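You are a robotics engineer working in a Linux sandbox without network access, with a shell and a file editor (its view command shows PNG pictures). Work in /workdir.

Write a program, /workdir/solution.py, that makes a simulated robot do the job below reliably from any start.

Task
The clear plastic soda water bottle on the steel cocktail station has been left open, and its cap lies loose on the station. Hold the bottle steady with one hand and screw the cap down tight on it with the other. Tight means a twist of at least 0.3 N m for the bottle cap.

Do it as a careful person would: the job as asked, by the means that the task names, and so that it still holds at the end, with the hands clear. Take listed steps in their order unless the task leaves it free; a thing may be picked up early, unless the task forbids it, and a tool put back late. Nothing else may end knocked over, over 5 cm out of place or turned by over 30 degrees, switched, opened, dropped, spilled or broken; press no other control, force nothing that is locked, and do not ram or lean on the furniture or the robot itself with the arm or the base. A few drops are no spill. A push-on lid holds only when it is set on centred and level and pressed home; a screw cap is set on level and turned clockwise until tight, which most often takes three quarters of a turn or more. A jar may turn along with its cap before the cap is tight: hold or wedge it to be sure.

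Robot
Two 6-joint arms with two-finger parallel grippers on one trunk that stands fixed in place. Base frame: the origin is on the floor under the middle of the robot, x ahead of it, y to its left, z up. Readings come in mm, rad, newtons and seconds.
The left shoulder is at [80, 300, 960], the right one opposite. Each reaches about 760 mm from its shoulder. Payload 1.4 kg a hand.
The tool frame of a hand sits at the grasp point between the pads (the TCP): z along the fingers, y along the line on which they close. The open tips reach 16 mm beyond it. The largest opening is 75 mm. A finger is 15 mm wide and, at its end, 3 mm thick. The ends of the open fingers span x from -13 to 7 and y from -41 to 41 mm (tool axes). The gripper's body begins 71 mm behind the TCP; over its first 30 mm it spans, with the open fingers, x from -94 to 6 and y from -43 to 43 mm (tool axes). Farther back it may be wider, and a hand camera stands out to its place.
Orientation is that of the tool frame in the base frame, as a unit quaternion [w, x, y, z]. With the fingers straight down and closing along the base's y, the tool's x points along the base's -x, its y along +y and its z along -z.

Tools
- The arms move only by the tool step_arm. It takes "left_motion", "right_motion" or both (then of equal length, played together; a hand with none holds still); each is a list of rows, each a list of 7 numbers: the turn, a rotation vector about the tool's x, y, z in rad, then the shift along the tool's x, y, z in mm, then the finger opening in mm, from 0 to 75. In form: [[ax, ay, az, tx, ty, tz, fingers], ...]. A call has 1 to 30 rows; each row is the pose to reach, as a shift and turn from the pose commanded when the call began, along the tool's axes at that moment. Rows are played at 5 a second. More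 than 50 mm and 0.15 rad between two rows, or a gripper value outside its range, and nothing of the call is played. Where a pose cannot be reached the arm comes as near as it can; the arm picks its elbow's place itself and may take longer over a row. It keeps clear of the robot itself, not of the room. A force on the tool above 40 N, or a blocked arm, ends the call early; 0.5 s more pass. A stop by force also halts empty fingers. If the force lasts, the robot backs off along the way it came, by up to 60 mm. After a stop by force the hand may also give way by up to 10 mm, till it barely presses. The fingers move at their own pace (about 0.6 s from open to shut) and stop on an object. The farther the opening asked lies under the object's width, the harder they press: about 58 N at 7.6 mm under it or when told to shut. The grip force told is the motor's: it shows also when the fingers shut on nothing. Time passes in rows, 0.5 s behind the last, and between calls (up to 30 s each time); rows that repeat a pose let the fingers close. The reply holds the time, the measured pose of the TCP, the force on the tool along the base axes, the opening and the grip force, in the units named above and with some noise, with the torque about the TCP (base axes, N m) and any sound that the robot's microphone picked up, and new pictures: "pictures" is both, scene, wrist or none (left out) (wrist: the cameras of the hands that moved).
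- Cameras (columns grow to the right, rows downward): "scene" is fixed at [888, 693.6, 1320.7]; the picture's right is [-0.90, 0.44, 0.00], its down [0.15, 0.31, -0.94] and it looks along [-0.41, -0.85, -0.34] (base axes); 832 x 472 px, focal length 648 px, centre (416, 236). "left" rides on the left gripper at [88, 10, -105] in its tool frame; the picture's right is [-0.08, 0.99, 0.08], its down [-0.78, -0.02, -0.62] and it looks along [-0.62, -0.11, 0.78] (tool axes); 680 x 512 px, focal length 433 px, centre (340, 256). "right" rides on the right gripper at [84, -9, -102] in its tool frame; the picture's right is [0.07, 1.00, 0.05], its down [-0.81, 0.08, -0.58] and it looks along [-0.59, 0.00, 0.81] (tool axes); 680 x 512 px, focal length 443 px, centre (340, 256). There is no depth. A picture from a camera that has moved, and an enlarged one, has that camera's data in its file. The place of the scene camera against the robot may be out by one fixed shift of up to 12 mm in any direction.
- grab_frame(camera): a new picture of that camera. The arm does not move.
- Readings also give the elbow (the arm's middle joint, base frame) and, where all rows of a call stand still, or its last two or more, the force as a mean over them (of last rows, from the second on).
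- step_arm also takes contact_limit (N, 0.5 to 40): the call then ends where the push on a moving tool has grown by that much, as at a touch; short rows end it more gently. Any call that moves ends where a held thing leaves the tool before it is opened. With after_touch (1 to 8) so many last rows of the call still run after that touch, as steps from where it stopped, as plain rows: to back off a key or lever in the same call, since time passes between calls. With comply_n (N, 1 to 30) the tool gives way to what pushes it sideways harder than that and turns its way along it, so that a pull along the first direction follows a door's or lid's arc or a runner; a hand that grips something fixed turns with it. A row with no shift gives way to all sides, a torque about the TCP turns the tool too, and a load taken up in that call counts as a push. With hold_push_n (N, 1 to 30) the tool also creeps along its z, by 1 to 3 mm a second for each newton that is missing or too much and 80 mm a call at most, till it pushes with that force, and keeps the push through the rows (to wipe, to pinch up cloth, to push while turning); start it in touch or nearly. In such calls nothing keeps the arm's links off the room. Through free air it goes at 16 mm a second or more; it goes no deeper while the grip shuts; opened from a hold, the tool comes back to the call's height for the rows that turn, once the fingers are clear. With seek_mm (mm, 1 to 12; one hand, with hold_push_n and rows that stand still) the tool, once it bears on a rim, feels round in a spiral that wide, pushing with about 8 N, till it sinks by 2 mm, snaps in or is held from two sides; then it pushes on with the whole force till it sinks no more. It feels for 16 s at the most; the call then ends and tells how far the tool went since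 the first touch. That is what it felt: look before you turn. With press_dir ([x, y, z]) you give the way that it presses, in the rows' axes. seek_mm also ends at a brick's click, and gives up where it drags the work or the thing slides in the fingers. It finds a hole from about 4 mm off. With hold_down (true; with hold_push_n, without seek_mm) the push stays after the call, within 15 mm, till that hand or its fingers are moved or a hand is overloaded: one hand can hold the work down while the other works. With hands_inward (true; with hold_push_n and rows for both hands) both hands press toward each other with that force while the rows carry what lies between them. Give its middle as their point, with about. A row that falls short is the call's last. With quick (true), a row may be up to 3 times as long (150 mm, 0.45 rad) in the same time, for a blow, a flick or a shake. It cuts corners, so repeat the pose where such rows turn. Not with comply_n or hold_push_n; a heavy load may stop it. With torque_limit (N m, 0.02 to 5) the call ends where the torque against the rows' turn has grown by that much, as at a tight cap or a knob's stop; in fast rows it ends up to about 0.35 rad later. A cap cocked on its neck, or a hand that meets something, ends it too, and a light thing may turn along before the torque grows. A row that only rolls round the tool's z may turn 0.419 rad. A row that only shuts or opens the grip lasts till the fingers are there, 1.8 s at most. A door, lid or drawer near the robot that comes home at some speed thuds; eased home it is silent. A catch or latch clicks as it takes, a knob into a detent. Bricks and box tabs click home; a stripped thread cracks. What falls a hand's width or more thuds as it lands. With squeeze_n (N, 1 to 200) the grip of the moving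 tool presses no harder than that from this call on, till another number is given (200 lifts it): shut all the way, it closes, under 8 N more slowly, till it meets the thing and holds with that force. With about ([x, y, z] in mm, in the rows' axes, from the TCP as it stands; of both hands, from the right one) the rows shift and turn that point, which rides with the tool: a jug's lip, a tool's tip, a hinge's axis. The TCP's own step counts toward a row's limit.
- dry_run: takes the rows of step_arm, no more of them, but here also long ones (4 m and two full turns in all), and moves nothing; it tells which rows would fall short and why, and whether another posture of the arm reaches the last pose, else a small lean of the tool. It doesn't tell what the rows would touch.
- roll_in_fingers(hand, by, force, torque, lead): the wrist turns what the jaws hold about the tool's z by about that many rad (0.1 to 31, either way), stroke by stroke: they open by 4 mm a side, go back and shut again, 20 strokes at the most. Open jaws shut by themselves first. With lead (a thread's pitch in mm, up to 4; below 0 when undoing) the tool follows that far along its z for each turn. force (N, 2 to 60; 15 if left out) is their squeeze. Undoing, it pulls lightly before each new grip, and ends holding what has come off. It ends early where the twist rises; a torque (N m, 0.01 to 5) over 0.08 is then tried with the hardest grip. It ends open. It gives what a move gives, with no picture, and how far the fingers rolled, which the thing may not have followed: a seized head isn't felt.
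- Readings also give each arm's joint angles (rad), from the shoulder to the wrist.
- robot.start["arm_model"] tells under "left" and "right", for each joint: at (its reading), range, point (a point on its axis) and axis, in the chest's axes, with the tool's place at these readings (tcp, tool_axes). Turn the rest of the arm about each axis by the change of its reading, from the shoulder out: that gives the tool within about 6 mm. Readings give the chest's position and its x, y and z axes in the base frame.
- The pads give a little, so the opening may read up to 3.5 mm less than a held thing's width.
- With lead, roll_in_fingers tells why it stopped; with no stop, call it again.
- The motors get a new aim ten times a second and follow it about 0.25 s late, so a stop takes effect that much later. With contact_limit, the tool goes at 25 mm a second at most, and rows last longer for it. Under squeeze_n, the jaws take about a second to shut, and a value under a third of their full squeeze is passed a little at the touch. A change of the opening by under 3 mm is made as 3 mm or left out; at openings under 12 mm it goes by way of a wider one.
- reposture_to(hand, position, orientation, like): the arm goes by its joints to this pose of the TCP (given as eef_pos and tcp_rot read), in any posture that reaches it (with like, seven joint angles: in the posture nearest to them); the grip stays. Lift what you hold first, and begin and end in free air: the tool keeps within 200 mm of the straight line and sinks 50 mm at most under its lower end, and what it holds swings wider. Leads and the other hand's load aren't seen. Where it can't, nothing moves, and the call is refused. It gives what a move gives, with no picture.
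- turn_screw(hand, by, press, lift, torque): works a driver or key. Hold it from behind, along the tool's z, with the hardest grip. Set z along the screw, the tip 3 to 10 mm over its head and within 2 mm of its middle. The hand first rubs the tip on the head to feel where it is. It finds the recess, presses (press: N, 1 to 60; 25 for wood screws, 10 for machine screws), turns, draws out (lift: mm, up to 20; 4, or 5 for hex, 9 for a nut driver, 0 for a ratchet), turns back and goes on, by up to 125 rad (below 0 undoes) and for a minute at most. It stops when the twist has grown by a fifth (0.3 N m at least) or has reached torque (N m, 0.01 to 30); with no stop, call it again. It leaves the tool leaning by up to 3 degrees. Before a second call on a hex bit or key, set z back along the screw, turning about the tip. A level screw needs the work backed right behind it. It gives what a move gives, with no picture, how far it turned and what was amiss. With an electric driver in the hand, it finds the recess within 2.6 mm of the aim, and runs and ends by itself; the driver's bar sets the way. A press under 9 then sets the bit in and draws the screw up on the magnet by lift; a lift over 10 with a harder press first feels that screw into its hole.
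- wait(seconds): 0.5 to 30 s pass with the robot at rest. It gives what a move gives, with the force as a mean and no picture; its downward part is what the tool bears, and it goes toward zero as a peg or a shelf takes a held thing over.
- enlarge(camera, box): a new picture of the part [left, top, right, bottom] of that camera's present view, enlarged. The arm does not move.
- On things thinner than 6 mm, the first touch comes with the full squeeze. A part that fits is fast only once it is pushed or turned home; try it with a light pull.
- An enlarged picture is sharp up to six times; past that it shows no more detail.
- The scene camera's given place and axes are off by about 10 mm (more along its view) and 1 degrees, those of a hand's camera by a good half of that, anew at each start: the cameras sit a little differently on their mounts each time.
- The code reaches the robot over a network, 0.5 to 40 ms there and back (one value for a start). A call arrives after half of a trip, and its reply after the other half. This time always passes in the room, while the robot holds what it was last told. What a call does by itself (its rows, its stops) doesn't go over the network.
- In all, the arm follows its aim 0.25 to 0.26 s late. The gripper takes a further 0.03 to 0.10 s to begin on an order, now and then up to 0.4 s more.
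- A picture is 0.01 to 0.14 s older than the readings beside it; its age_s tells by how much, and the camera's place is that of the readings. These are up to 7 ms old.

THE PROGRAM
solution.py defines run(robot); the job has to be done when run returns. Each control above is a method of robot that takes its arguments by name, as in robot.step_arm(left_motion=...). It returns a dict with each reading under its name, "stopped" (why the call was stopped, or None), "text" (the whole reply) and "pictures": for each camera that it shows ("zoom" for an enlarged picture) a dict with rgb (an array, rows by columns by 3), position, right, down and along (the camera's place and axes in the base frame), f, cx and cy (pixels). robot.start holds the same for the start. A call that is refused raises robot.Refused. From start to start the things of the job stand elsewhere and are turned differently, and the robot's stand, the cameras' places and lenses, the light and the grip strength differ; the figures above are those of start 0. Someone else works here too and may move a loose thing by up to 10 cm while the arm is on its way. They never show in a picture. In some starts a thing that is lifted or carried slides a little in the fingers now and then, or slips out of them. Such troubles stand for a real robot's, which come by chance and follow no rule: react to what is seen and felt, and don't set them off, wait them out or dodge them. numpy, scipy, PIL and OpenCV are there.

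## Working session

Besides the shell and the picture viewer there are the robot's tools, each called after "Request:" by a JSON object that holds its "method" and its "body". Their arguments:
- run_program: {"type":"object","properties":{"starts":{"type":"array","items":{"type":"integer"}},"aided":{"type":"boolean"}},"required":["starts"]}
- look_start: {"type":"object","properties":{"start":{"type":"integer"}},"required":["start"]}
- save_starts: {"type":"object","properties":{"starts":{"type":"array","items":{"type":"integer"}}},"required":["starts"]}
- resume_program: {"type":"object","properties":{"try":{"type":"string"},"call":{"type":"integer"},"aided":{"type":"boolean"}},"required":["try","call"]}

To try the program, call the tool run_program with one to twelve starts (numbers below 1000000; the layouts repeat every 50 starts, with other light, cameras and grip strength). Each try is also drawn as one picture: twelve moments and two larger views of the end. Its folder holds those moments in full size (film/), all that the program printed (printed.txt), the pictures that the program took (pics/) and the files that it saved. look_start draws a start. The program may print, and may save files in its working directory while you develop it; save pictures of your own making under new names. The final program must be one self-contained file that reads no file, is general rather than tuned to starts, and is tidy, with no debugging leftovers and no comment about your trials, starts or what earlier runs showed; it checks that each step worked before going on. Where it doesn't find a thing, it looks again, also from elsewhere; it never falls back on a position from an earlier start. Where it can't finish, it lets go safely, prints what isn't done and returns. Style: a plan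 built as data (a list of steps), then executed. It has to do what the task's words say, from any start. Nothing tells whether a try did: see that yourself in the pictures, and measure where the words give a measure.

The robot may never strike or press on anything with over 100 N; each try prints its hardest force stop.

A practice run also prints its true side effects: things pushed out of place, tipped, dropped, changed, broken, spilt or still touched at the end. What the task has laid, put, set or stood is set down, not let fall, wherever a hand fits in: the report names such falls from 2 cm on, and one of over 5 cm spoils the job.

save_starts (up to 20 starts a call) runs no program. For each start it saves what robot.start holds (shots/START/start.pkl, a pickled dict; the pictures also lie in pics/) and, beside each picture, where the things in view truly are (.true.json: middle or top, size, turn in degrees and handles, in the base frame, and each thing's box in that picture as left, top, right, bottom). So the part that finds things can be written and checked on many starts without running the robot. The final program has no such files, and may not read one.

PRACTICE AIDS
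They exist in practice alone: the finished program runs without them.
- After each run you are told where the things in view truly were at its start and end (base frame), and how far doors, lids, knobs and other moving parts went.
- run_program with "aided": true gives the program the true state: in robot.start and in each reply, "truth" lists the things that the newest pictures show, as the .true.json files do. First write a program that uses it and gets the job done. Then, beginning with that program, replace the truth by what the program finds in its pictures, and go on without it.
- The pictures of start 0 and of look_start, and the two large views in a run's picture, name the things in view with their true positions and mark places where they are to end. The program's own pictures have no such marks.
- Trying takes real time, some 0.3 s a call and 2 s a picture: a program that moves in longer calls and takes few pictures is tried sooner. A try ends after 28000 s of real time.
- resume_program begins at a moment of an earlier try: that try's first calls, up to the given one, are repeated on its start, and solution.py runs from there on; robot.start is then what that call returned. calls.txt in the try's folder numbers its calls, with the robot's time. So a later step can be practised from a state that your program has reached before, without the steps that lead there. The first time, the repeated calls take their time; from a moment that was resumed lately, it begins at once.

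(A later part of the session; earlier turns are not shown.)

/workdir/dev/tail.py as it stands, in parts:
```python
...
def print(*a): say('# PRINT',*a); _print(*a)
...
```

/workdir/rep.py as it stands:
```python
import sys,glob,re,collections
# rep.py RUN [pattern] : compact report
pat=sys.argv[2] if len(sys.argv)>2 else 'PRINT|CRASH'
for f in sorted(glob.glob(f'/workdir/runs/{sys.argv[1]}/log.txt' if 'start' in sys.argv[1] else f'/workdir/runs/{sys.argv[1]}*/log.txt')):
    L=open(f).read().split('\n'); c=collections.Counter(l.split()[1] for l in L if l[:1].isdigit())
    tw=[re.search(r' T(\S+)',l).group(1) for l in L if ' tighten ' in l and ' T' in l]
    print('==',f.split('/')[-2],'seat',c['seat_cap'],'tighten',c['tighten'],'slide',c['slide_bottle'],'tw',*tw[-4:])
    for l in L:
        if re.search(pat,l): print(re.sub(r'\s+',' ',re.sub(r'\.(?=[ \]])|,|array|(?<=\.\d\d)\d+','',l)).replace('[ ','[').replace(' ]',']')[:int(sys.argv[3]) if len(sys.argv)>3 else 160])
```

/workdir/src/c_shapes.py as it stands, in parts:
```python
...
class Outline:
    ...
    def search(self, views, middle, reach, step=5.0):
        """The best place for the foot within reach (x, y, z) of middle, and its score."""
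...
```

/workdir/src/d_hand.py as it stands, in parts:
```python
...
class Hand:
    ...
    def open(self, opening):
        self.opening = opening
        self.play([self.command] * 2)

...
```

Request:
{"method": "run_program", "body": {"starts": [34,1,2,3,4,6,8,9,11,30,37,29], "aided": true}}

```text
start 34: the program ran to its end; ended at 226 s after 136 calls; force stops 0; side effects: none; picture: runs/016_start34/film.png
truly, at the start (base frame, mm): soda water bottle middle [637.0, -13.0, 888.0], turned -86.0 degrees; still water bottle middle [635.0, -268.0, 863.0], turned -107.0 degrees; bottle cap middle [635.0, -268.0, 947.0], turned -107.0 degrees; bottle cap middle [684.0, 43.0, 782.0], turned 116.0 degrees; bar spoon middle [781.0, -444.0, 946.0], turned 146.0 degrees; speed pourer middle [668.0, -613.0, 1058.0], turned 151.0 degrees
truly, at the end (base frame, mm): soda water bottle middle [635.0, -7.0, 888.0], turned -83.0 degrees; bottle cap middle [635.0, -268.0, 947.0], turned -107.0 degrees; still water bottle middle [635.0, -268.0, 863.0], turned -107.0 degrees; bottle cap middle [635.0, -7.0, 999.0], turned -160.0 degrees; lime juice bottle middle [607.0, -513.0, 858.0], turned -58.0 degrees

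start 1: the program ran to its end; ended at 194 s after 118 calls; force stops 0; side effects: none; picture: runs/016_start1/film.png
truly, at the start (base frame, mm): soda water bottle middle [619.0, 11.0, 907.0], turned 27.0 degrees; still water bottle middle [651.0, -239.0, 882.0], turned -136.0 degrees; bottle cap middle [651.0, -239.0, 966.0], turned -136.0 degrees; bottle cap middle [652.0, 94.0, 801.0], turned 44.0 degrees; sugar syrup bottle middle [671.0, -553.0, 910.0], turned -93.0 degrees; bar spoon middle [780.0, -460.0, 965.0], turned -158.0 degrees
truly, at the end (base frame, mm): soda water bottle middle [614.0, 9.0, 907.0], turned 11.0 degrees; bottle cap middle [651.0, -239.0, 966.0], turned -136.0 degrees; still water bottle middle [651.0, -239.0, 882.0], turned -136.0 degrees; bottle cap middle [614.0, 9.0, 1017.0], turned 116.0 degrees; bottle cap middle [655.0, -465.0, 956.0], turned -125.0 degrees; lime juice bottle middle [655.0, -465.0, 877.0], turned -125.0 degrees

start 2: the program ran to its end; ended at 258 s after 166 calls; force stops 0; side effects: none; picture: runs/016_start2/film.png
truly, at the start (base frame, mm): soda water bottle middle [611.0, -149.0, 900.0], turned -52.0 degrees; still water bottle middle [597.0, -356.0, 875.0], turned -87.0 degrees; bottle cap middle [597.0, -356.0, 959.0], turned -87.0 degrees; lime juice bottle middle [562.0, -590.0, 870.0], turned -54.0 degrees; bottle cap middle [562.0, -590.0, 950.0], turned -54.0 degrees; rinse tin middle [663.0, -578.0, 870.0], turned 36.0 degrees; bottle cap middle [665.0, -36.0, 794.0], turned 128.0 degrees; bar spoon middle [687.0, -554.0, 958.0], turned 126.0 degrees; sugar syrup bottle middle [560.0, -701.0, 903.0], turned -116.0 degrees
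truly, at the end (base frame, mm): soda water bottle middle [606.0, -142.0, 900.0], turned -55.0 degrees; bottle cap middle [597.0, -356.0, 959.0], turned -87.0 degrees; bottle cap middle [606.0, -142.0, 1011.0], turned -160.0 degrees; still water bottle middle [597.0, -356.0, 875.0], turned -87.0 degrees; bottle cap middle [562.0, -590.0, 950.0], turned -54.0 degrees; lime juice bottle middle [562.0, -590.0, 870.0], turned -54.0 degrees
Could not take the cap: the left hand does not reach there.

start 3: the program ran to its end; ended at 215 s after 136 calls; force stops 0; side effects: none; picture: runs/016_start3/film.png
truly, at the start (base frame, mm): soda water bottle middle [537.0, -51.0, 905.0], turned -23.0 degrees; still water bottle middle [515.0, -289.0, 879.0], turned -118.0 degrees; bottle cap middle [515.0, -289.0, 964.0], turned -118.0 degrees; rinse tin middle [632.0, -490.0, 875.0], turned 143.0 degrees; bottle cap middle [556.0, 30.0, 798.0], turned 139.0 degrees
truly, at the end (base frame, mm): soda water bottle middle [531.0, -58.0, 905.0], turned -41.0 degrees; bottle cap middle [514.0, -290.0, 964.0], turned -118.0 degrees; still water bottle middle [514.0, -290.0, 879.0], turned -118.0 degrees; bottle cap middle [531.0, -58.0, 1015.0], turned 173.0 degrees; bar spoon middle [603.0, -474.0, 963.0], turned -126.0 degrees; rinse tin middle [632.0, -490.0, 875.0], turned 143.0 degrees

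start 4: the program ran to its end; ended at 208 s after 133 calls; force stops 0; side effects: none; picture: runs/016_start4/film.png
truly, at the start (base frame, mm): soda water bottle middle [613.0, -132.0, 896.0], turned -52.0 degrees; still water bottle middle [573.0, -335.0, 871.0], turned -158.0 degrees; bottle cap middle [573.0, -335.0, 955.0], turned -158.0 degrees; lime juice bottle middle [532.0, -571.0, 866.0], turned -146.0 degrees; bottle cap middle [532.0, -571.0, 945.0], turned -146.0 degrees; bottle cap middle [637.0, -17.0, 790.0], turned 113.0 degrees; bar spoon middle [664.0, -569.0, 954.0], turned -171.0 degrees; sugar syrup bottle middle [516.0, -668.0, 899.0], turned -110.0 degrees; rinse tin middle [673.0, -600.0, 866.0], turned 99.0 degrees; whisky bottle middle [587.0, -676.0, 909.0], turned 102.0 degrees
truly, at the end (base frame, mm): soda water bottle middle [610.0, -127.0, 896.0], turned -50.0 degrees; bottle cap middle [573.0, -335.0, 955.0], turned -158.0 degrees; still water bottle middle [573.0, -335.0, 871.0], turned -158.0 degrees; bottle cap middle [610.0, -127.0, 1006.0], turned -177.0 degrees; bottle cap middle [532.0, -571.0, 945.0], turned -146.0 degrees; lime juice bottle middle [532.0, -571.0, 866.0], turned -146.0 degrees

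start 6: the program ran to its end; ended at 229 s after 141 calls; force stops 0; side effects: none; picture: runs/016_start6/film.png
truly, at the start (base frame, mm): soda water bottle middle [609.0, -41.0, 888.0], turned -93.0 degrees; still water bottle middle [566.0, -305.0, 862.0], turned -45.0 degrees; bottle cap middle [566.0, -305.0, 947.0], turned -45.0 degrees; bottle cap middle [630.0, 31.0, 781.0], turned 117.0 degrees
truly, at the end (base frame, mm): soda water bottle middle [603.0, -37.0, 888.0], turned -89.0 degrees; bottle cap middle [566.0, -305.0, 947.0], turned -45.0 degrees; still water bottle middle [566.0, -305.0, 862.0], turned -45.0 degrees; bottle cap middle [603.0, -37.0, 998.0], turned -145.0 degrees; bar spoon middle [701.0, -477.0, 946.0], turned 176.0 degrees

start 8: the program ran to its end; ended at 217 s after 138 calls; force stops 0; side effects: none; picture: runs/016_start8/film.png
truly, at the start (base frame, mm): soda water bottle middle [508.0, -92.0, 907.0], turned -136.0 degrees; still water bottle middle [509.0, -231.0, 881.0], turned -55.0 degrees; bottle cap middle [509.0, -231.0, 966.0], turned -55.0 degrees; lime juice bottle middle [486.0, -459.0, 876.0], turned -147.0 degrees; bottle cap middle [486.0, -459.0, 956.0], turned -147.0 degrees; bottle cap middle [541.0, 86.0, 800.0], turned 93.0 degrees; sugar syrup bottle middle [489.0, -586.0, 909.0], turned -114.0 degrees; bottle cap middle [489.0, -586.0, 1023.0], turned -114.0 degrees; whisky bottle middle [554.0, -573.0, 919.0], turned 84.0 degrees; bar spoon middle [619.0, -495.0, 965.0], turned -134.0 degrees; rinse tin middle [646.0, -514.0, 877.0], turned 136.0 degrees; speed pourer middle [554.0, -573.0, 1076.0], turned 84.0 degrees
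truly, at the end (base frame, mm): soda water bottle middle [508.0, -94.0, 907.0], turned -136.0 degrees; bottle cap middle [509.0, -231.0, 966.0], turned -55.0 degrees; bottle cap middle [508.0, -94.0, 1017.0], turned 150.0 degrees; still water bottle middle [509.0, -231.0, 881.0], turned -55.0 degrees; bottle cap middle [486.0, -459.0, 956.0], turned -147.0 degrees; lime juice bottle middle [486.0, -459.0, 876.0], turned -147.0 degrees; bottle cap middle [489.0, -586.0, 1023.0], turned -114.0 degrees; speed pourer middle [554.0, -573.0, 1076.0], turned 84.0 degrees; bar spoon middle [619.0, -495.0, 965.0], turned -134.0 degrees; sugar syrup bottle middle [489.0, -586.0, 909.0], turned -114.0 degrees; whisky bottle middle [554.0, -573.0, 919.0], turned 84.0 degrees; rinse tin middle [646.0, -514.0, 877.0], turned 136.0 degrees

start 9: the program ran to its end; ended at 211 s after 137 calls; force stops 0; side effects: none; picture: runs/016_start9/film.png
truly, at the start (base frame, mm): soda water bottle middle [591.0, -168.0, 896.0], turned -98.0 degrees; still water bottle middle [578.0, -306.0, 871.0], turned -66.0 degrees; bottle cap middle [578.0, -306.0, 955.0], turned -66.0 degrees; lime juice bottle middle [575.0, -539.0, 866.0], turned -66.0 degrees; bottle cap middle [575.0, -539.0, 946.0], turned -66.0 degrees; bottle cap middle [616.0, 30.0, 790.0], turned 142.0 degrees; sugar syrup bottle middle [566.0, -626.0, 899.0], turned -57.0 degrees
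truly, at the end (base frame, mm): soda water bottle middle [589.0, -168.0, 896.0], turned -97.0 degrees; bottle cap middle [578.0, -306.0, 955.0], turned -66.0 degrees; bottle cap middle [589.0, -168.0, 1007.0], turned -160.0 degrees; still water bottle middle [578.0, -306.0, 871.0], turned -66.0 degrees; bottle cap middle [575.0, -539.0, 946.0], turned -66.0 degrees; lime juice bottle middle [575.0, -539.0, 866.0], turned -66.0 degrees

start 11: the program ran to its end; ended at 217 s after 137 calls; force stops 0; side effects: none; picture: runs/016_start11/film.png
truly, at the start (base frame, mm): soda water bottle middle [579.0, -118.0, 896.0], turned 89.0 degrees; still water bottle middle [609.0, -195.0, 870.0], turned -55.0 degrees; bottle cap middle [609.0, -195.0, 955.0], turned -55.0 degrees; bottle cap middle [623.0, 134.0, 789.0], turned 77.0 degrees; rinse tin middle [735.0, -410.0, 866.0], turned 91.0 degrees
truly, at the end (base frame, mm): soda water bottle middle [579.0, -124.0, 896.0], turned 85.0 degrees; bottle cap middle [579.0, -124.0, 1006.0], turned 141.0 degrees; bottle cap middle [609.0, -195.0, 955.0], turned -55.0 degrees; still water bottle middle [609.0, -195.0, 870.0], turned -55.0 degrees; bottle cap middle [616.0, -446.0, 945.0], turned -143.0 degrees; lime juice bottle middle [616.0, -446.0, 865.0], turned -143.0 degrees; bar spoon middle [729.0, -377.0, 954.0], turned -178.0 degrees

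start 30: the program ran to its end; ended at 215 s after 145 calls; force stops 0; side effects: soda station/cap on the floor; picture: runs/016_start30/film.png
truly, at the start (base frame, mm): soda water bottle middle [635.0, -188.0, 893.0], turned -83.0 degrees; still water bottle middle [586.0, -269.0, 867.0], turned -149.0 degrees; bottle cap middle [586.0, -269.0, 952.0], turned -149.0 degrees; bottle cap middle [634.0, 48.0, 786.0], turned 103.0 degrees
truly, at the end (base frame, mm): soda water bottle middle [635.0, -190.0, 893.0], turned -84.0 degrees; bottle cap middle [586.0, -269.0, 952.0], turned -149.0 degrees; still water bottle middle [586.0, -269.0, 867.0], turned -149.0 degrees; lime juice bottle middle [558.0, -527.0, 863.0], turned -64.0 degrees
Could not carry the cap to the neck: the neck is out of reach.
Could not find the cap: the cap is not to be seen.
Could not find the cap: the cap is not to be seen.
Could not find the cap: the cap is not to be seen.
Could not find the cap: the cap is not to be seen.
Could not find the cap: the cap is not to be seen.
Not done: find the cap, make room beside the cap, take the cap, carry the cap to the neck, set the cap on the neck, screw the cap tight.

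start 37: the program ran to its end; ended at 221 s after 140 calls; force stops 0; side effects: none; picture: runs/016_start37/film.png
truly, at the start (base frame, mm): soda water bottle middle [641.0, -76.0, 903.0], turned -77.0 degrees; bottle cap middle [553.0, 61.0, 797.0], turned 153.0 degrees; still water bottle middle [793.0, -186.0, 878.0], turned -67.0 degrees
truly, at the end (base frame, mm): soda water bottle middle [637.0, -69.0, 903.0], turned -77.0 degrees; bottle cap middle [637.0, -69.0, 1013.0], turned -174.0 degrees

start 29: the program ran to its end; ended at 287 s after 211 calls; force stops 0; side effects: none; picture: runs/016_start29/film.png
truly, at the start (base frame, mm): soda water bottle middle [588.0, -213.0, 897.0], turned -102.0 degrees; still water bottle middle [605.0, -312.0, 872.0], turned -134.0 degrees; bottle cap middle [605.0, -312.0, 956.0], turned -134.0 degrees; lime juice bottle middle [568.0, -545.0, 867.0], turned -153.0 degrees; bottle cap middle [657.0, 33.0, 791.0], turned 90.0 degrees
truly, at the end (base frame, mm): soda water bottle middle [589.0, -211.0, 897.0], turned -104.0 degrees; bottle cap middle [589.0, -211.0, 1007.0], turned 145.0 degrees; bottle cap middle [605.0, -312.0, 956.0], turned -134.0 degrees; still water bottle middle [605.0, -312.0, 872.0], turned -134.0 degrees
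Could not set the cap on the neck: the cap stays on the rim of the neck.
```

```bash
cd /workdir; ls runs | tail -14 | tr '\n' ' '; python3 rep.py 016 'PRINT|CRASH|out of reach|edge' 150
```

```text
015_start34 015_start66 016_start1 016_start11 016_start2 016_start29 016_start3 016_start30 016_start34 016_start37 016_start4 016_start6 016_start8 016_start9 == 016_start1 seat 5 tighten 62 slide 0 tw -0.09/-0.02 0.4/-0.29 0.56/-0.5 0.75/-0.61
# edge 3.3 [585.4 11.4 793] depth 28
#b out of reach 45 ((-17.77) (([619.3 8.9 792]) (34.49) [(-27.50) (-35.00) (-42.50) (-50.00) (-57.50) (-65.00) (-72.50)])) 1.4s
== 016_start11 seat 7 tighten 66 slide 0 tw 0.47/-0.3 0.55/-0.37 0.58/-0.43 1.02/-0.74
# edge 2.6 [555.5 -114.6 778.2] depth 25
#b out of reach 29 ((-21.33) (([575.8 -115.6 782]) (19.72) [(-38.85) (-46.35) (-53.85) (-61.35) (-68.85) (-76.35)])) 0.9s
== 016_start2 seat 13 tighten 68 slide 4 tw 0.0/-0.02 0.59/-0.41 0.59/-0.5 0.64/-0.62
# edge -5.3 [574.7 -140.3 784.4] depth 39
# PRINT Could not take the cap: the left hand does not reach there.
#b out of reach 26 ((-38.93) (([618.4 -123.3 785]) (42.75) [(-22.14) (-29.64) (-37.14) (-44.64) (-52.14) (-59.64)])) 2.8s
== 016_start29 seat 38 tighten 75 slide 11 tw 0.02/-0.12 0.53/-0.5 0.55/-0.49 1.03/-0.87
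# edge -3.9 [560.7 -206.8 781] depth 28
#b out of reach 6 ((-71.86) (([593.3 -133.1 781.2]) (33.80) [(-31.58) (-39.08) (-46.58) (-54.08) (-61.58)])) 2.4s
# PRINT Could not set the cap on the neck: the cap stays on the rim of the neck.
== 016_start3 seat 9 tighten 61 slide 4 tw 0.55/-0.5 0.47/-0.47 0.5/-0.45 0.89/-0.67
# edge 0.1 [472.7 -48 789.3] depth 67
#b out of reach 752 ((24.4) (([532.8 -71.4 791.6]) (39.72))) 14.6s
#b out of reach 46 ((-17.77) (([532.7 -51.4 791.6]) (27.72) [(-36.62) (-44.12) (-51.62) (-59.12) (-66.62) (-74.12) (-81.62)])) 1.4s
== 016_start30 seat 0 tighten 0 slide 0 tw
# edge -4.8 [548.8 -176.8 774.1] depth 92
#b out of reach 0 1.9s
# PRINT Could not carry the cap to the neck: the neck is out of reach.
# PRINT Could not find the cap: the cap is not to be seen.
# PRINT Could not find the cap: the cap is not to be seen.
# PRINT Could not find the cap: the cap is not to be seen.
# PRINT Could not find the cap: the cap is not to be seen.
# PRINT Could not find the cap: the cap is not to be seen.
# PRINT Not done: find the cap make room beside the cap take the cap carry the cap to the neck set the cap on the neck screw the cap tight.
== 016_start34 seat 7 tighten 64 slide 5 tw -0.07/0.0 0.62/-0.45 0.43/-0.4 0.81/-0.69
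# edge -3.6 [598.2 -6.3 771.1] depth 42
#b out of reach 158 ((16.4) (([642.3 -47.9 773.8]) (43.65))) 22.6s
#b out of reach 45 ((-17.77) (([644.8 -7.9 773.8]) (31.65) [(-27.75) (-35.25) (-42.75) (-50.25) (-57.75) (-65.25) (-72.75)])) 1.5s
== 016_start37 seat 9 tighten 63 slide 6 tw -0.02/-0.01 0.46/-0.34 0.51/-0.48 0.78/-0.61
# edge 47.4 [627.1 -92.7 783.8] depth 29
#b out of reach 29 ((-35.33) (([627.3 -55.2 789.1]) (36.27) [(-24.55) (-32.05) (-39.55) (-47.05) (-54.55) (-62.05)])) 2.5s
== 016_start4 seat 6 tighten 74 slide 5 tw -0.03/-0.07 0.34/-0.35 0.5/-0.32 0.67/-0.44
# edge -6.6 [544.9 -122.2 778.8] depth 70
#b out of reach 14 ((-47.86) (([613.4 -112.4 779.8]) (41.05) [(-21.67) (-29.17) (-36.67) (-44.17) (-51.67)])) 3.2s
== 016_start6 seat 11 tighten 62 slide 7 tw 0.0/-0.12 -0.06/-0.13 -0.04/-0.04 0.71/-0.59
# edge -3.7 [546.6 -30.9 770.4] depth 62
#b out of reach 457 ((20.0) (([600.3 -77.5 772.2]) (30.79))) 3.3s
#b out of reach 46 ((-17.77) (([602.8 -37.6 772.2]) (30.79) [(-31.88) (-39.38) (-46.88) (-54.38) (-61.88) (-69.38) (-76.88)])) 1.8s
== 016_start8 seat 9 tighten 62 slide 0 tw -0.15/0.07 0.48/-0.38 0.62/-0.46 0.75/-0.65
# edge -1.2 [447 -89.6 789.4] depth 61
#b out of reach 38 ((-17.77) (([512.6 -90.8 789.5]) (25.00) [(-33.31) (-40.81) (-48.31) (-55.81) (-63.31) (-70.81) (-78.31)])) 1.0s
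== 016_start9 seat 9 tighten 78 slide 0 tw 0.03/-0.02 0.45/-0.43 0.51/-0.4 0.83/-0.65
# edge -1.4 [539.3 -161.9 777.4] depth 54
#b out of reach 29 ((-26.66) (([586.7 -165.3 780.1]) (34.38) [(-26.46) (-33.96) (-41.46) (-48.96) (-56.46)])) 5.6s
```

```bash
cd /workdir && for s in 11 29 3; do echo == $s; grep ' tighten ' runs/016_start$s/log.txt | tail -6 | sed 's/  */ /g' | cut -c1-215; done; grep -c . runs/016_start11/log.txt; tail -3 runs/016_start11/calls.txt
```

```text
== 11
126 tighten l t196 p[ 586. -111. 1013.] e[ 0.7 0.1 -1.7] r[0. 0.2 0.3] o57.9 rel[ 0.9 -1.2 -18.2] T0.01/-0.09 B[ 581. -122. 896.] y88 t1 C[ 583. -122. 1007.] y160 t1 
127 tighten l t199 p[ 585. -111. 1013.] e[ 0.4 -0.3 -1.8] r[-0. 0.3 0.2] o34.6 rel[ 0.6 -1.6 -18.3] T-0.16/0.13 B[ 581. -122. 896.] y88 t1 C[ 583. -122. 1007.] y160 t1 
128 tighten l t200 p[ 587. -109. 1012.] e[2.1 2.4 0.9] r[-0.3 0.1 2. ] o34.6 rel[ 2.1 0.9 -19.6] T0.47/-0.3 B[ 581. -121. 896.] y88 t1 C[ 583. -121. 1007.] y155 t1 
129 tighten l t201 p[ 588. -108. 1012.] e[3.8 3.1 0.9] r[-0.3 0. 2.3] o34.2 rel[ 3.8 1.6 -19.6] T0.55/-0.37 B[ 581. -121. 896.] y87 t1 C[ 584. -121. 1007.] y150 t1 
130 tighten l t202 p[ 588. -109. 1012.] e[4.5 2.2 1.1] r[-0.3 0. 2.7] o34.2 rel[ 4.5 0.7 -19.5] T0.58/-0.43 B[ 582. -122. 896.] y86 t1 C[ 584. -122. 1007.] y143 t1 
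131 tighten l t203 p[ 590. -111. 1012.] e[7.2 0.9 1.1] r[-0.3 0.3 3.6] o34.2 rel[ 7.1 -0.6 -19.5] T1.02/-0.74 B[ 583. -124. 897.] y84 t2 C[ 586. -123. 1007.] y139 t2 
== 29
193 tighten l t256 p[ 596. -128. 1015.] e[ 0.3 -0.8 0.7] r[ 0. -0.3 0.6] o57.7 rel[ 1.2 -2. -19.1] T0.07/-0.08 B[ 593. -132. 898.] y-79 t1 C[ 594. -134. 1008.] y-177 t1 
194 tighten l t258 p[ 593. -127. 1019.] e[-1.8 -0.2 0.5] r[-0.1 -0.3 -0.2] o57.7 rel[ -1. -1.4 -15.4] T-0.04/-0.06 B[ 593. -132. 898.] y-79 t1 C[ 594. -134. 1008.] y-177 t1 
195 tighten l t260 p[ 593. -127. 1015.] e[-1.3 0.3 -3.4] r[0.2 0.2 0.2] o35.9 rel[ -0.5 -0.8 -19.3] T0.02/-0.12 B[ 593. -132. 898.] y-79 t1 C[ 593. -134. 1008.] y-177 t1 
196 tighten l t261 p[ 596. -125. 1015.] e[1.4 2.2 0.9] r[-0.2 -0.2 2.2] o35.9 rel[ 2.3 1. -19. ] T0.53/-0.5 B[ 593. -133. 898.] y-79 t1 C[ 594. -135. 1008.] y177 t1 
197 tighten l t262 p[ 597. -125. 1015.] e[1.6 2.4 0.3] r[-0.2 -0.1 2. ] o35.9 rel[ 2.5 1.1 -19.6] T0.55/-0.49 B[ 594. -133. 898.] y-79 t1 C[ 594. -135. 1008.] y170 t1 
198 tighten l t263 p[ 600. -126. 1015.] e[4.6 1.5 0.1] r[-0.4 0. 3.7] o36.3 rel[ 5.4 0.2 -19.8] T1.03/-0.87 B[ 595. -133. 898.] y-82 t1 C[ 596. -135. 1008.] y167 t1 
== 3
125 tighten l t194 p[ 538. -49. 1022.] e[-0.5 2.3 0.6] r[-0.1 0.4 1. ] o36.2 rel[ -0.4 1.8 -20. ] T0.18/-0.07 B[535. -56. 905.] y-33 t1 C[ 536. -55. 1016.] y-173 t1 
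126 tighten l t196 p[ 539. -49. 1022.] e[1.2 1.9 0.6] r[-0.5 0.6 1.9] o36.2 rel[ 1.2 1.3 -20. ] T0.54/-0.43 B[535. -57. 906.] y-39 t2 C[ 538. -56. 1016.] y-179 t2 
127 tighten l t197 p[ 540. -50. 1022.] e[2.5 1.5 0.8] r[-0.5 0.7 2.2] o36.0 rel[ 2.5 1. -19.8] T0.55/-0.5 B[535. -57. 906.] y-40 t2 C[ 539. -56. 1016.] y174 t2 
128 tighten l t198 p[ 540. -50. 1022.] e[3.4 1.4 0.7] r[-0.6 0.8 2.4] o35.5 rel[ 3.4 0.8 -19.9] T0.47/-0.47 B[535. -57. 906.] y-41 t2 C[ 539. -55. 1016.] y172 t2 
129 tighten l t200 p[ 540. -51. 1022.] e[3.4 1.1 0.6] r[-0.2 0.8 2. ] o34.0 rel[ 3.3 0.6 -20. ] T0.5/-0.45 B[535. -56. 906.] y-41 t2 C[ 539. -54. 1016.] y172 t2 
130 tighten l t201 p[ 541. -52. 1021.] e[ 4.9 -0.2 0.4] r[0.3 1.1 3.1] o34.0 rel[ 4.8 -0.6 -20.2] T0.89/-0.67 B[536. -57. 906.] y-41 t2 C[ 539. -55. 1016.] y172 t2 
144
135 211.3 s step_arm
136 215.3 s step_arm
137 217.4 s step_arm
```

View /workdir/runs/016_start30/film.png

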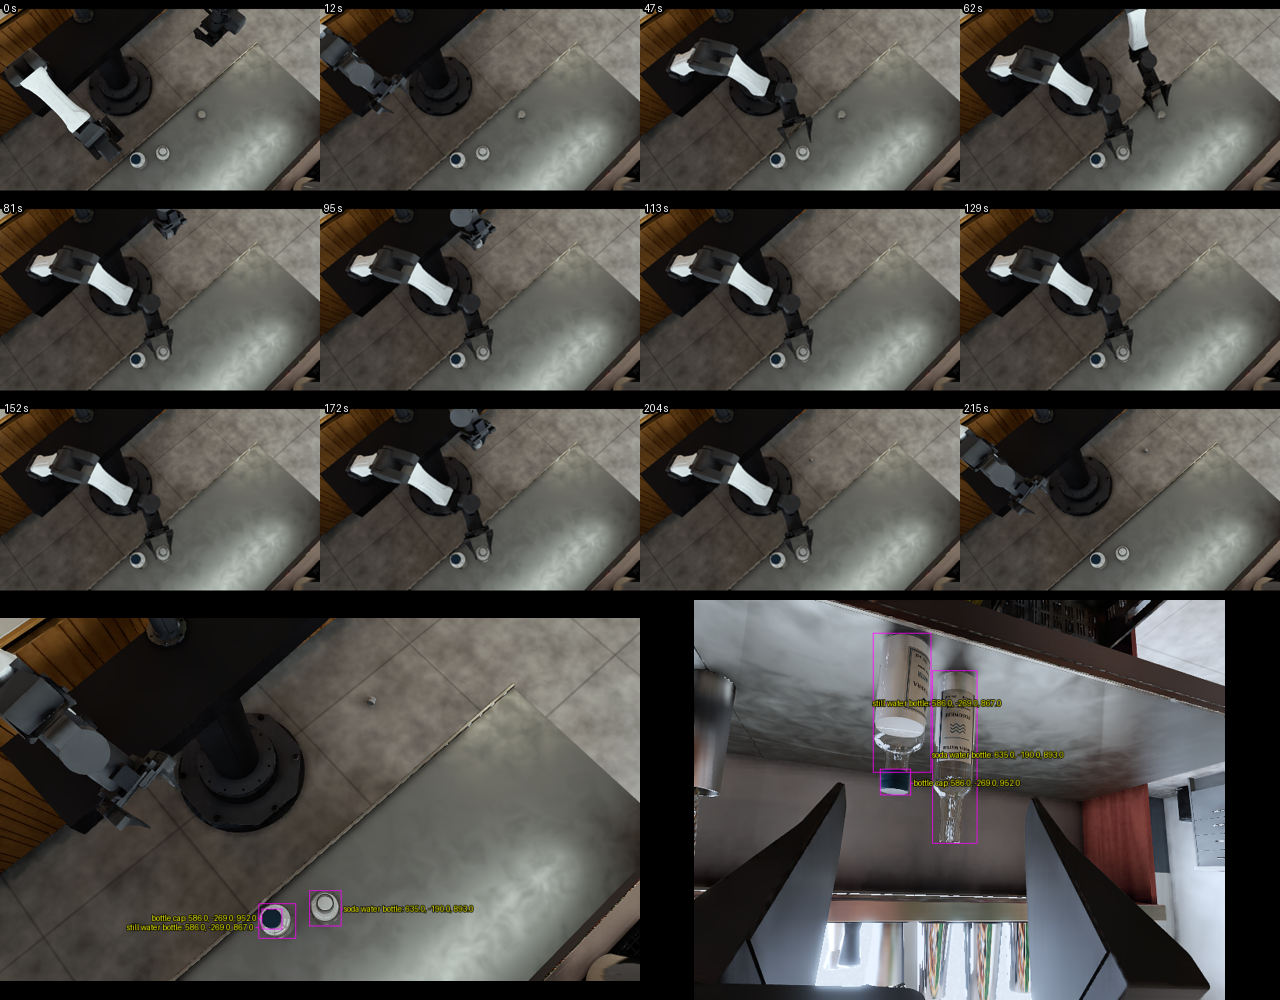

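```bash
cd /workdir && cat > tw.py <<'E'
import sys,glob,re
for f in sorted(sum([glob.glob(f'/workdir/runs/{a}*/log.txt') for a in sys.argv[1:]],[])):
    R=[]
    for l in open(f):
        if ' tighten ' in l and ' T' in l:
            a,b=map(float,re.search(r' T(\S+)',l).group(1).split('/')); y=list(map(float,re.findall(r'\] y(\S+)',l))); o=float(re.search(r' o(\S+)',l).group(1))
            if len(y)==2: R.append((y[1]-y[0],(a-b)/2,o))
    if not R: continue
    tot=sum(((q[0]-p[0]+180)%360-180) for p,q in zip(R,R[1:]))
    print(f.split('/')[-2][9:],'tot%d'%tot,' '.join(f"{((r[0]-R[-1][0]+180)%360-180):.0f}:{r[1]:.2f}" if r[2]<45 else '|' for r in R[-11:]))
E
python3 tw.py 015 016
```

```text
0 tot-263 36:0.01 29:0.08 22:0.22 15:0.34 9:0.48 | | | 9:-0.01 7:0.47 0:0.59
17 tot-265 45:0.07 37:0.07 30:0.05 23:0.15 16:0.33 11:0.44 | | 11:-0.04 6:0.48 0:0.58
66 tot-263 0:0.54 | | 0:0.04 0:0.27 -1:0.51 | | 1:0.01 0:0.27 0:0.64
1 tot-264 28:0.09 21:0.20 14:0.33 10:0.33 | | | 11:-0.03 10:0.34 6:0.53 0:0.68
11 tot-264 30:0.03 23:0.14 16:0.26 | | | 17:-0.15 12:0.39 8:0.46 2:0.51 0:0.88
2 tot-265 32:0.06 25:0.15 18:0.23 14:0.31 | | | 14:0.01 8:0.50 3:0.54 0:0.63
29 tot-264 34:-0.04 28:0.10 21:0.27 15:0.33 12:0.36 | | 13:0.07 7:0.52 0:0.52 0:0.95
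3 tot-264 12:0.40 8:0.43 | | 7:0.07 7:0.12 7:0.48 1:0.53 0:0.47 0:0.47 0:0.78
34 tot-265 27:0.15 20:0.27 13:0.41 6:0.53 | | | 7:-0.04 2:0.54 1:0.42 0:0.75
37 tot-265 45:0.06 38:0.06 30:0.06 23:0.17 17:0.30 | | 17:-0.01 11:0.40 5:0.49 0:0.70
4 tot-265 34:0.03 28:0.07 21:0.20 13:0.39 7:0.46 | | 8:0.02 5:0.34 4:0.41 0:0.56
6 tot-263 39:0.07 31:0.03 24:0.07 17:0.25 10:0.46 3:0.49 | | | 4:0.00 0:0.65
8 tot-264 28:0.10 22:0.17 15:0.35 8:0.47 | | | 9:-0.11 8:0.43 4:0.54 0:0.70
9 tot-265 28:0.07 21:0.22 14:0.34 8:0.43 | | | 8:0.03 7:0.44 6:0.46 0:0.74
```

```bash
cd /workdir && cat > solution.py <<'E'
import numpy as np
from scipy.spatial.transform import Rotation as R
def run(robot):
    r=robot.start
    r=robot.step_arm(right_motion=[[0,0,0,0,0,0,0]]*3,squeeze_n=200)
    r=robot.step_arm(left_motion=[[0,0,0,0,0,0,0]]*3,squeeze_n=200)
    for i in range(9):
        M=R.from_quat(np.roll(r['left_tcp_rot'],-1)).as_matrix()
        v=(M.T@np.array([0,0,-np.radians(3)])).tolist()
        r=robot.step_arm(left_motion=[v+[0,0,0,0]]*2)
        print(r['left_ft_torque'][2],r['right_ft_torque'][2],r['left_grip_force'],r['right_grip_force'],r['left_opening'],r['right_opening'],r['stopped'],[ (k,v) for k,v in r.items() if 'sound' in k or 'hear' in k])
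    print(r['text'][-300:])
    raise SystemError('experiment only')
E
```

```text
(no output)
```

Request:
{"method": "resume_program", "body": {"try": "016_start29", "call": 198, "aided": true}}

```text
start 29: the program crashed; ended at 274 s after 11 calls; force stops 0; side effects: soda station is still touched; soda station/cap is still touched; picture: runs/017_start29/film.png
truly, at the start (base frame, mm): soda water bottle middle [588.0, -213.0, 897.0], turned -102.0 degrees; still water bottle middle [605.0, -312.0, 872.0], turned -134.0 degrees; bottle cap middle [605.0, -312.0, 956.0], turned -134.0 degrees; lime juice bottle middle [568.0, -545.0, 867.0], turned -153.0 degrees; bottle cap middle [657.0, 33.0, 791.0], turned 90.0 degrees
truly, at the end (base frame, mm): soda water bottle middle [595.0, -132.0, 898.0], turned -85.0 degrees; bottle cap middle [597.0, -134.0, 1008.0], turned 164.0 degrees; bottle cap middle [605.0, -312.0, 956.0], turned -134.0 degrees; still water bottle middle [605.0, -312.0, 872.0], turned -134.0 degrees
1.39 -1.27 51.9 48.5 36.3 49.6 None []
1.65 -1.5 51.3 49.8 36.3 49.6 None []
1.73 -1.51 52.2 49.6 36.3 49.6 None []
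1.7 -1.59 51.4 49.7 36.6 49.6 None []
2.06 -1.77 51.8 50.4 36.6 50.0 None []
1.15 -1.11 51.6 50.8 36.3 50.0 None []
0.99 -0.93 48.5 50.9 35.5 50.0 None []
0.55 -0.53 42.3 50.3 34.4 50.0 None []
0.52 -0.5 41.8 50.7 34.4 50.0 None []
pening: 50.0
right_grip_force: 50.7
right_joint angles: [0.206, 0.668, 0.0, 2.089, -1.101, 1.236, 0.023]
right_elbow: [240.0, -262.2, 1167.1]
left joints allow a turn about the tool's z of: [1.745, 0.0]
chest position: [0.1, 0.0, 960.0]
chest axes: [[1.0, 0.0, 0.0], [0.0, 1.0, 0.0], [0.0, 0.0, 1.0]]
Traceback (most recent call last):
  File "solution.py", line 13, in run
    raise SystemError('experiment only')
SystemError: experiment only
```

```bash
cd /workdir; python3 rep.py 016_start2 'PRINT|#b|search CAP' 130; python3 rep.py 016_start29 'NECK|CAP_F|PRINT' 130 | head -40
```

```text
== 016_start2 seat 13 tighten 68 slide 4 tw 0.0/-0.02 0.59/-0.41 0.59/-0.5 0.64/-0.62
#b e the bottle 21 ((10.5) (30.75)) 0.7s
# 5 search CAP v4 [671.4 -32.6 781.9] s0.55 moved err[6.4 3.4 -1.1] 3.5s
#b take the cap 11 ((18.2) ((-10.52) 56)) 0.6s
# 6 search CAP v1 [675.3 -30.5 783] s0.59 moved[3.9 2.2 1.1] err[10.3 5.5 -0] 0.2s
# PRINT Could not take the cap: the left hand does not reach there.
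# 7 search CAP v4 [674.4 -33 779.2] s0.49 moved err[9.4 3 -3.8] 2.1s
#b take the cap 10 ((14.09) ((-16.43) 56)) 0.6s
# 8 search CAP v1 [669.9 -30.9 784.4] s0.71 moved[-4.5 2.2 5.2] err[4.9 5.1 1.4] 0.2s
# 9 search CAP v1 [670.9 -27.9 785] s0.64 moved[1 3 0.6] err[5.9 8.1 2] 0.2s
#b for the cap 8 ((12.0) ([643.7 -25.4 785])) 0.2s
#b take the cap 9 ((18.8) ((-17.17) 80.0)) 0.1s
# 10 search CAP v1 [648.9 -25 785.6] s0.73 moved[1.5 3.2 -0.2] err[5.9 8 2.6] 0.2s
# 11 search CAP v1 [648.3 -25.2 784.9] s0.71 moved[-0.6 -0.2 -0.7] err[5.3 7.8 1.9] 0.5s
#b out of reach 26 ((-38.93) (([618.4 -123.3 785]) (42.75) [(-22.14) (-29.64) (-37.14) (-44.64) (-52.14) (-59.64)])) 2.8s
#b 4 (12.0 0) 0.0s
== 016_start29 seat 38 tighten 75 slide 11 tw 0.02/-0.12 0.53/-0.5 0.55/-0.49 1.03/-0.87
# 10 CAP_F lean[0.5 0.7] s0.62 moved[-0.3 -1.1 -0.7]
# 11 NECK lean[-0.6 0.6] s0.61 moved[3 4.4 5.8] rel[3.6 5.6 -12.8] true[4 5 -12.5] t0/0
# 12 CAP_F lean[-0.2 -0.9] s0.64 moved[0.2 0.3 -0.1]
# 13 NECK lean[-0.5 0.2] s0.58 moved[1.7 2.3 -0.2] rel[1.8 2.2 -11.3] true[3 2 -11.5] t0/1
# 14 NECK lean[-0.9 0.6] s0.62 moved[-0.2 -0.1 0.1] rel[-0.2 -0.6 -6.1] true[1 -1 -5.5] t0/0
# 15 NECK lean[-1.1 1.1] s0.55 moved[0.3 -0.6 -1.2] rel[-2.6 -0.3 -0.6] true[-2 -1 -0.5] t1/2
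# 16 NECK lean[-1.4 1.3] s0.58 moved[-1 -1.3 0.4] rel[-2.7 -0.1 -0.7] true[-2 0 -0.5] t1/2
# 17 NECK lean[-0.8 0.6] s0.57 moved[-0.7 -1.1 -0.1] rel[-2.8 -0.2 -0.6] true[-2 0 -0.5] t1/2
# 18 NECK lean[-1.1 0.9] s0.59 moved[-0.3 -0.2 0.5] rel[-2.6 -0.4 -0.6] true[-2 -1 -0.5] t1/3
# 19 NECK lean[-0.9 0.6] s0.59 moved[-0.1 -0.2 0.2] rel[-1.6 -0.6 -0.5] true[-1 -1 -0.5] t1/2
# 20 NECK lean[-0.7 0.9] s0.65 moved[0.1 -0.2 -0.5] rel[-1.4 -0.5 -0.7] true[-1 -1 -0.5] t1/2
# 21 NECK lean[-0.6 0.2] s0.59 moved[0.1 -0.2 -0.5] rel[-0.5 0.1 -0.2] true[0 0 0.5] t1/2
# 22 NECK lean[1.1 -0.1] s0.57 moved[0.3 0 -0.4] rel[-0.1 0.2 -0.5] true[0 0 0.5] t1/2
# 23 NECK lean[3.8 -1.5] s0.45 moved[0.8 -0.7 -2] rel[0.6 -0.2 0.9] true[0 0 3.5] t1/2
# 24 NECK lean[3.7 -4.6] s0.41 moved[0.2 -1 -1.6] rel[1.4 -1.5 1.4] true[1 0 6.5] t0/2
# 25 NECK lean[-2.2 1.5] s0.32 moved[-0.4 0.7 1.5] rel[1.3 -1.1 2.6] true[1 0 6.5] t0/2
# 26 NECK lean[2.5 -0.4] s0.30 moved[1.9 1.6 -0.6] rel[5 -1.8 1.9] true[1 0 6.5] t0/2
# 27 NECK lean[2.5 -0.2] s0.33 moved[0.6 0.1 -0.3] rel[5.2 -1.8 1.9] true[1 0 6.5] t0/2
# 28 NECK lean[3.2 -3.8] s0.34 moved[0.4 0.2 -0.3] rel[3.9 -3.6 2.3] true[1 0 6.5] t0/2
# 29 NECK lean[2.9 -0.7] s0.31 moved[0.1 -0.1 0.3] rel[5.6 -2 2.2] true[1 0 6.5] t0/2
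# 30 NECK lean[3.2 -4.3] s0.32 moved[-0.3 -0.5 0] rel[3.9 -3.6 2.4] true[1 0 6.5] t0/2
# 31 NECK lean[2.8 -0.4] s0.34 moved[0.9 0.7 -0] rel[5.9 -2.1 2.2] true[1 0 6.5] t0/2
# 32 NECK lean[3 -0.5] s0.33 moved[1.2 1.1 -0] rel[6 -2 2.6] true[1 0 6.5] t0/2
# 33 NECK lean[3.2 -0.4] s0.31 moved[0.5 0.1 0] rel[6.2 -2.3 2.7] true[1 0 6.5] t0/2
# 34 NECK lean[3.2 -0.5] s0.33 moved[0.5 0.3 0.1] rel[6.4 -2.4 2.8] true[1 0 6.5] t0/2
# PRINT Could not set the cap on the neck: the cap stays on the rim of the neck.
# 35 CAP_F lean[-0.1 0.1] s0.62 moved[-0.5 0.2 0.3]
# 36 NECK lean[-0.9 0.1] s0.62 moved[-6.7 2.8 4.2] rel[-6.3 2.4 -14.9] true[-5 2 -14.5] t0/0
# 37 CAP_F lean[0.3 0.4] s0.61 moved[0.2 -0.4 -0.1]
# 38 NECK lean[-0.9 0.1] s0.61 moved[-2.1 -1.7 0.5] rel[-2.1 -1 -13] true[0 -2 -12.5] t0/0
# 39 NECK lean[-1.2 0.2] s0.65 moved[-0.2 -0.4 -0.2] rel[0.3 -0.1 -5.1] true[2 -1 -4.5] t0/1
```

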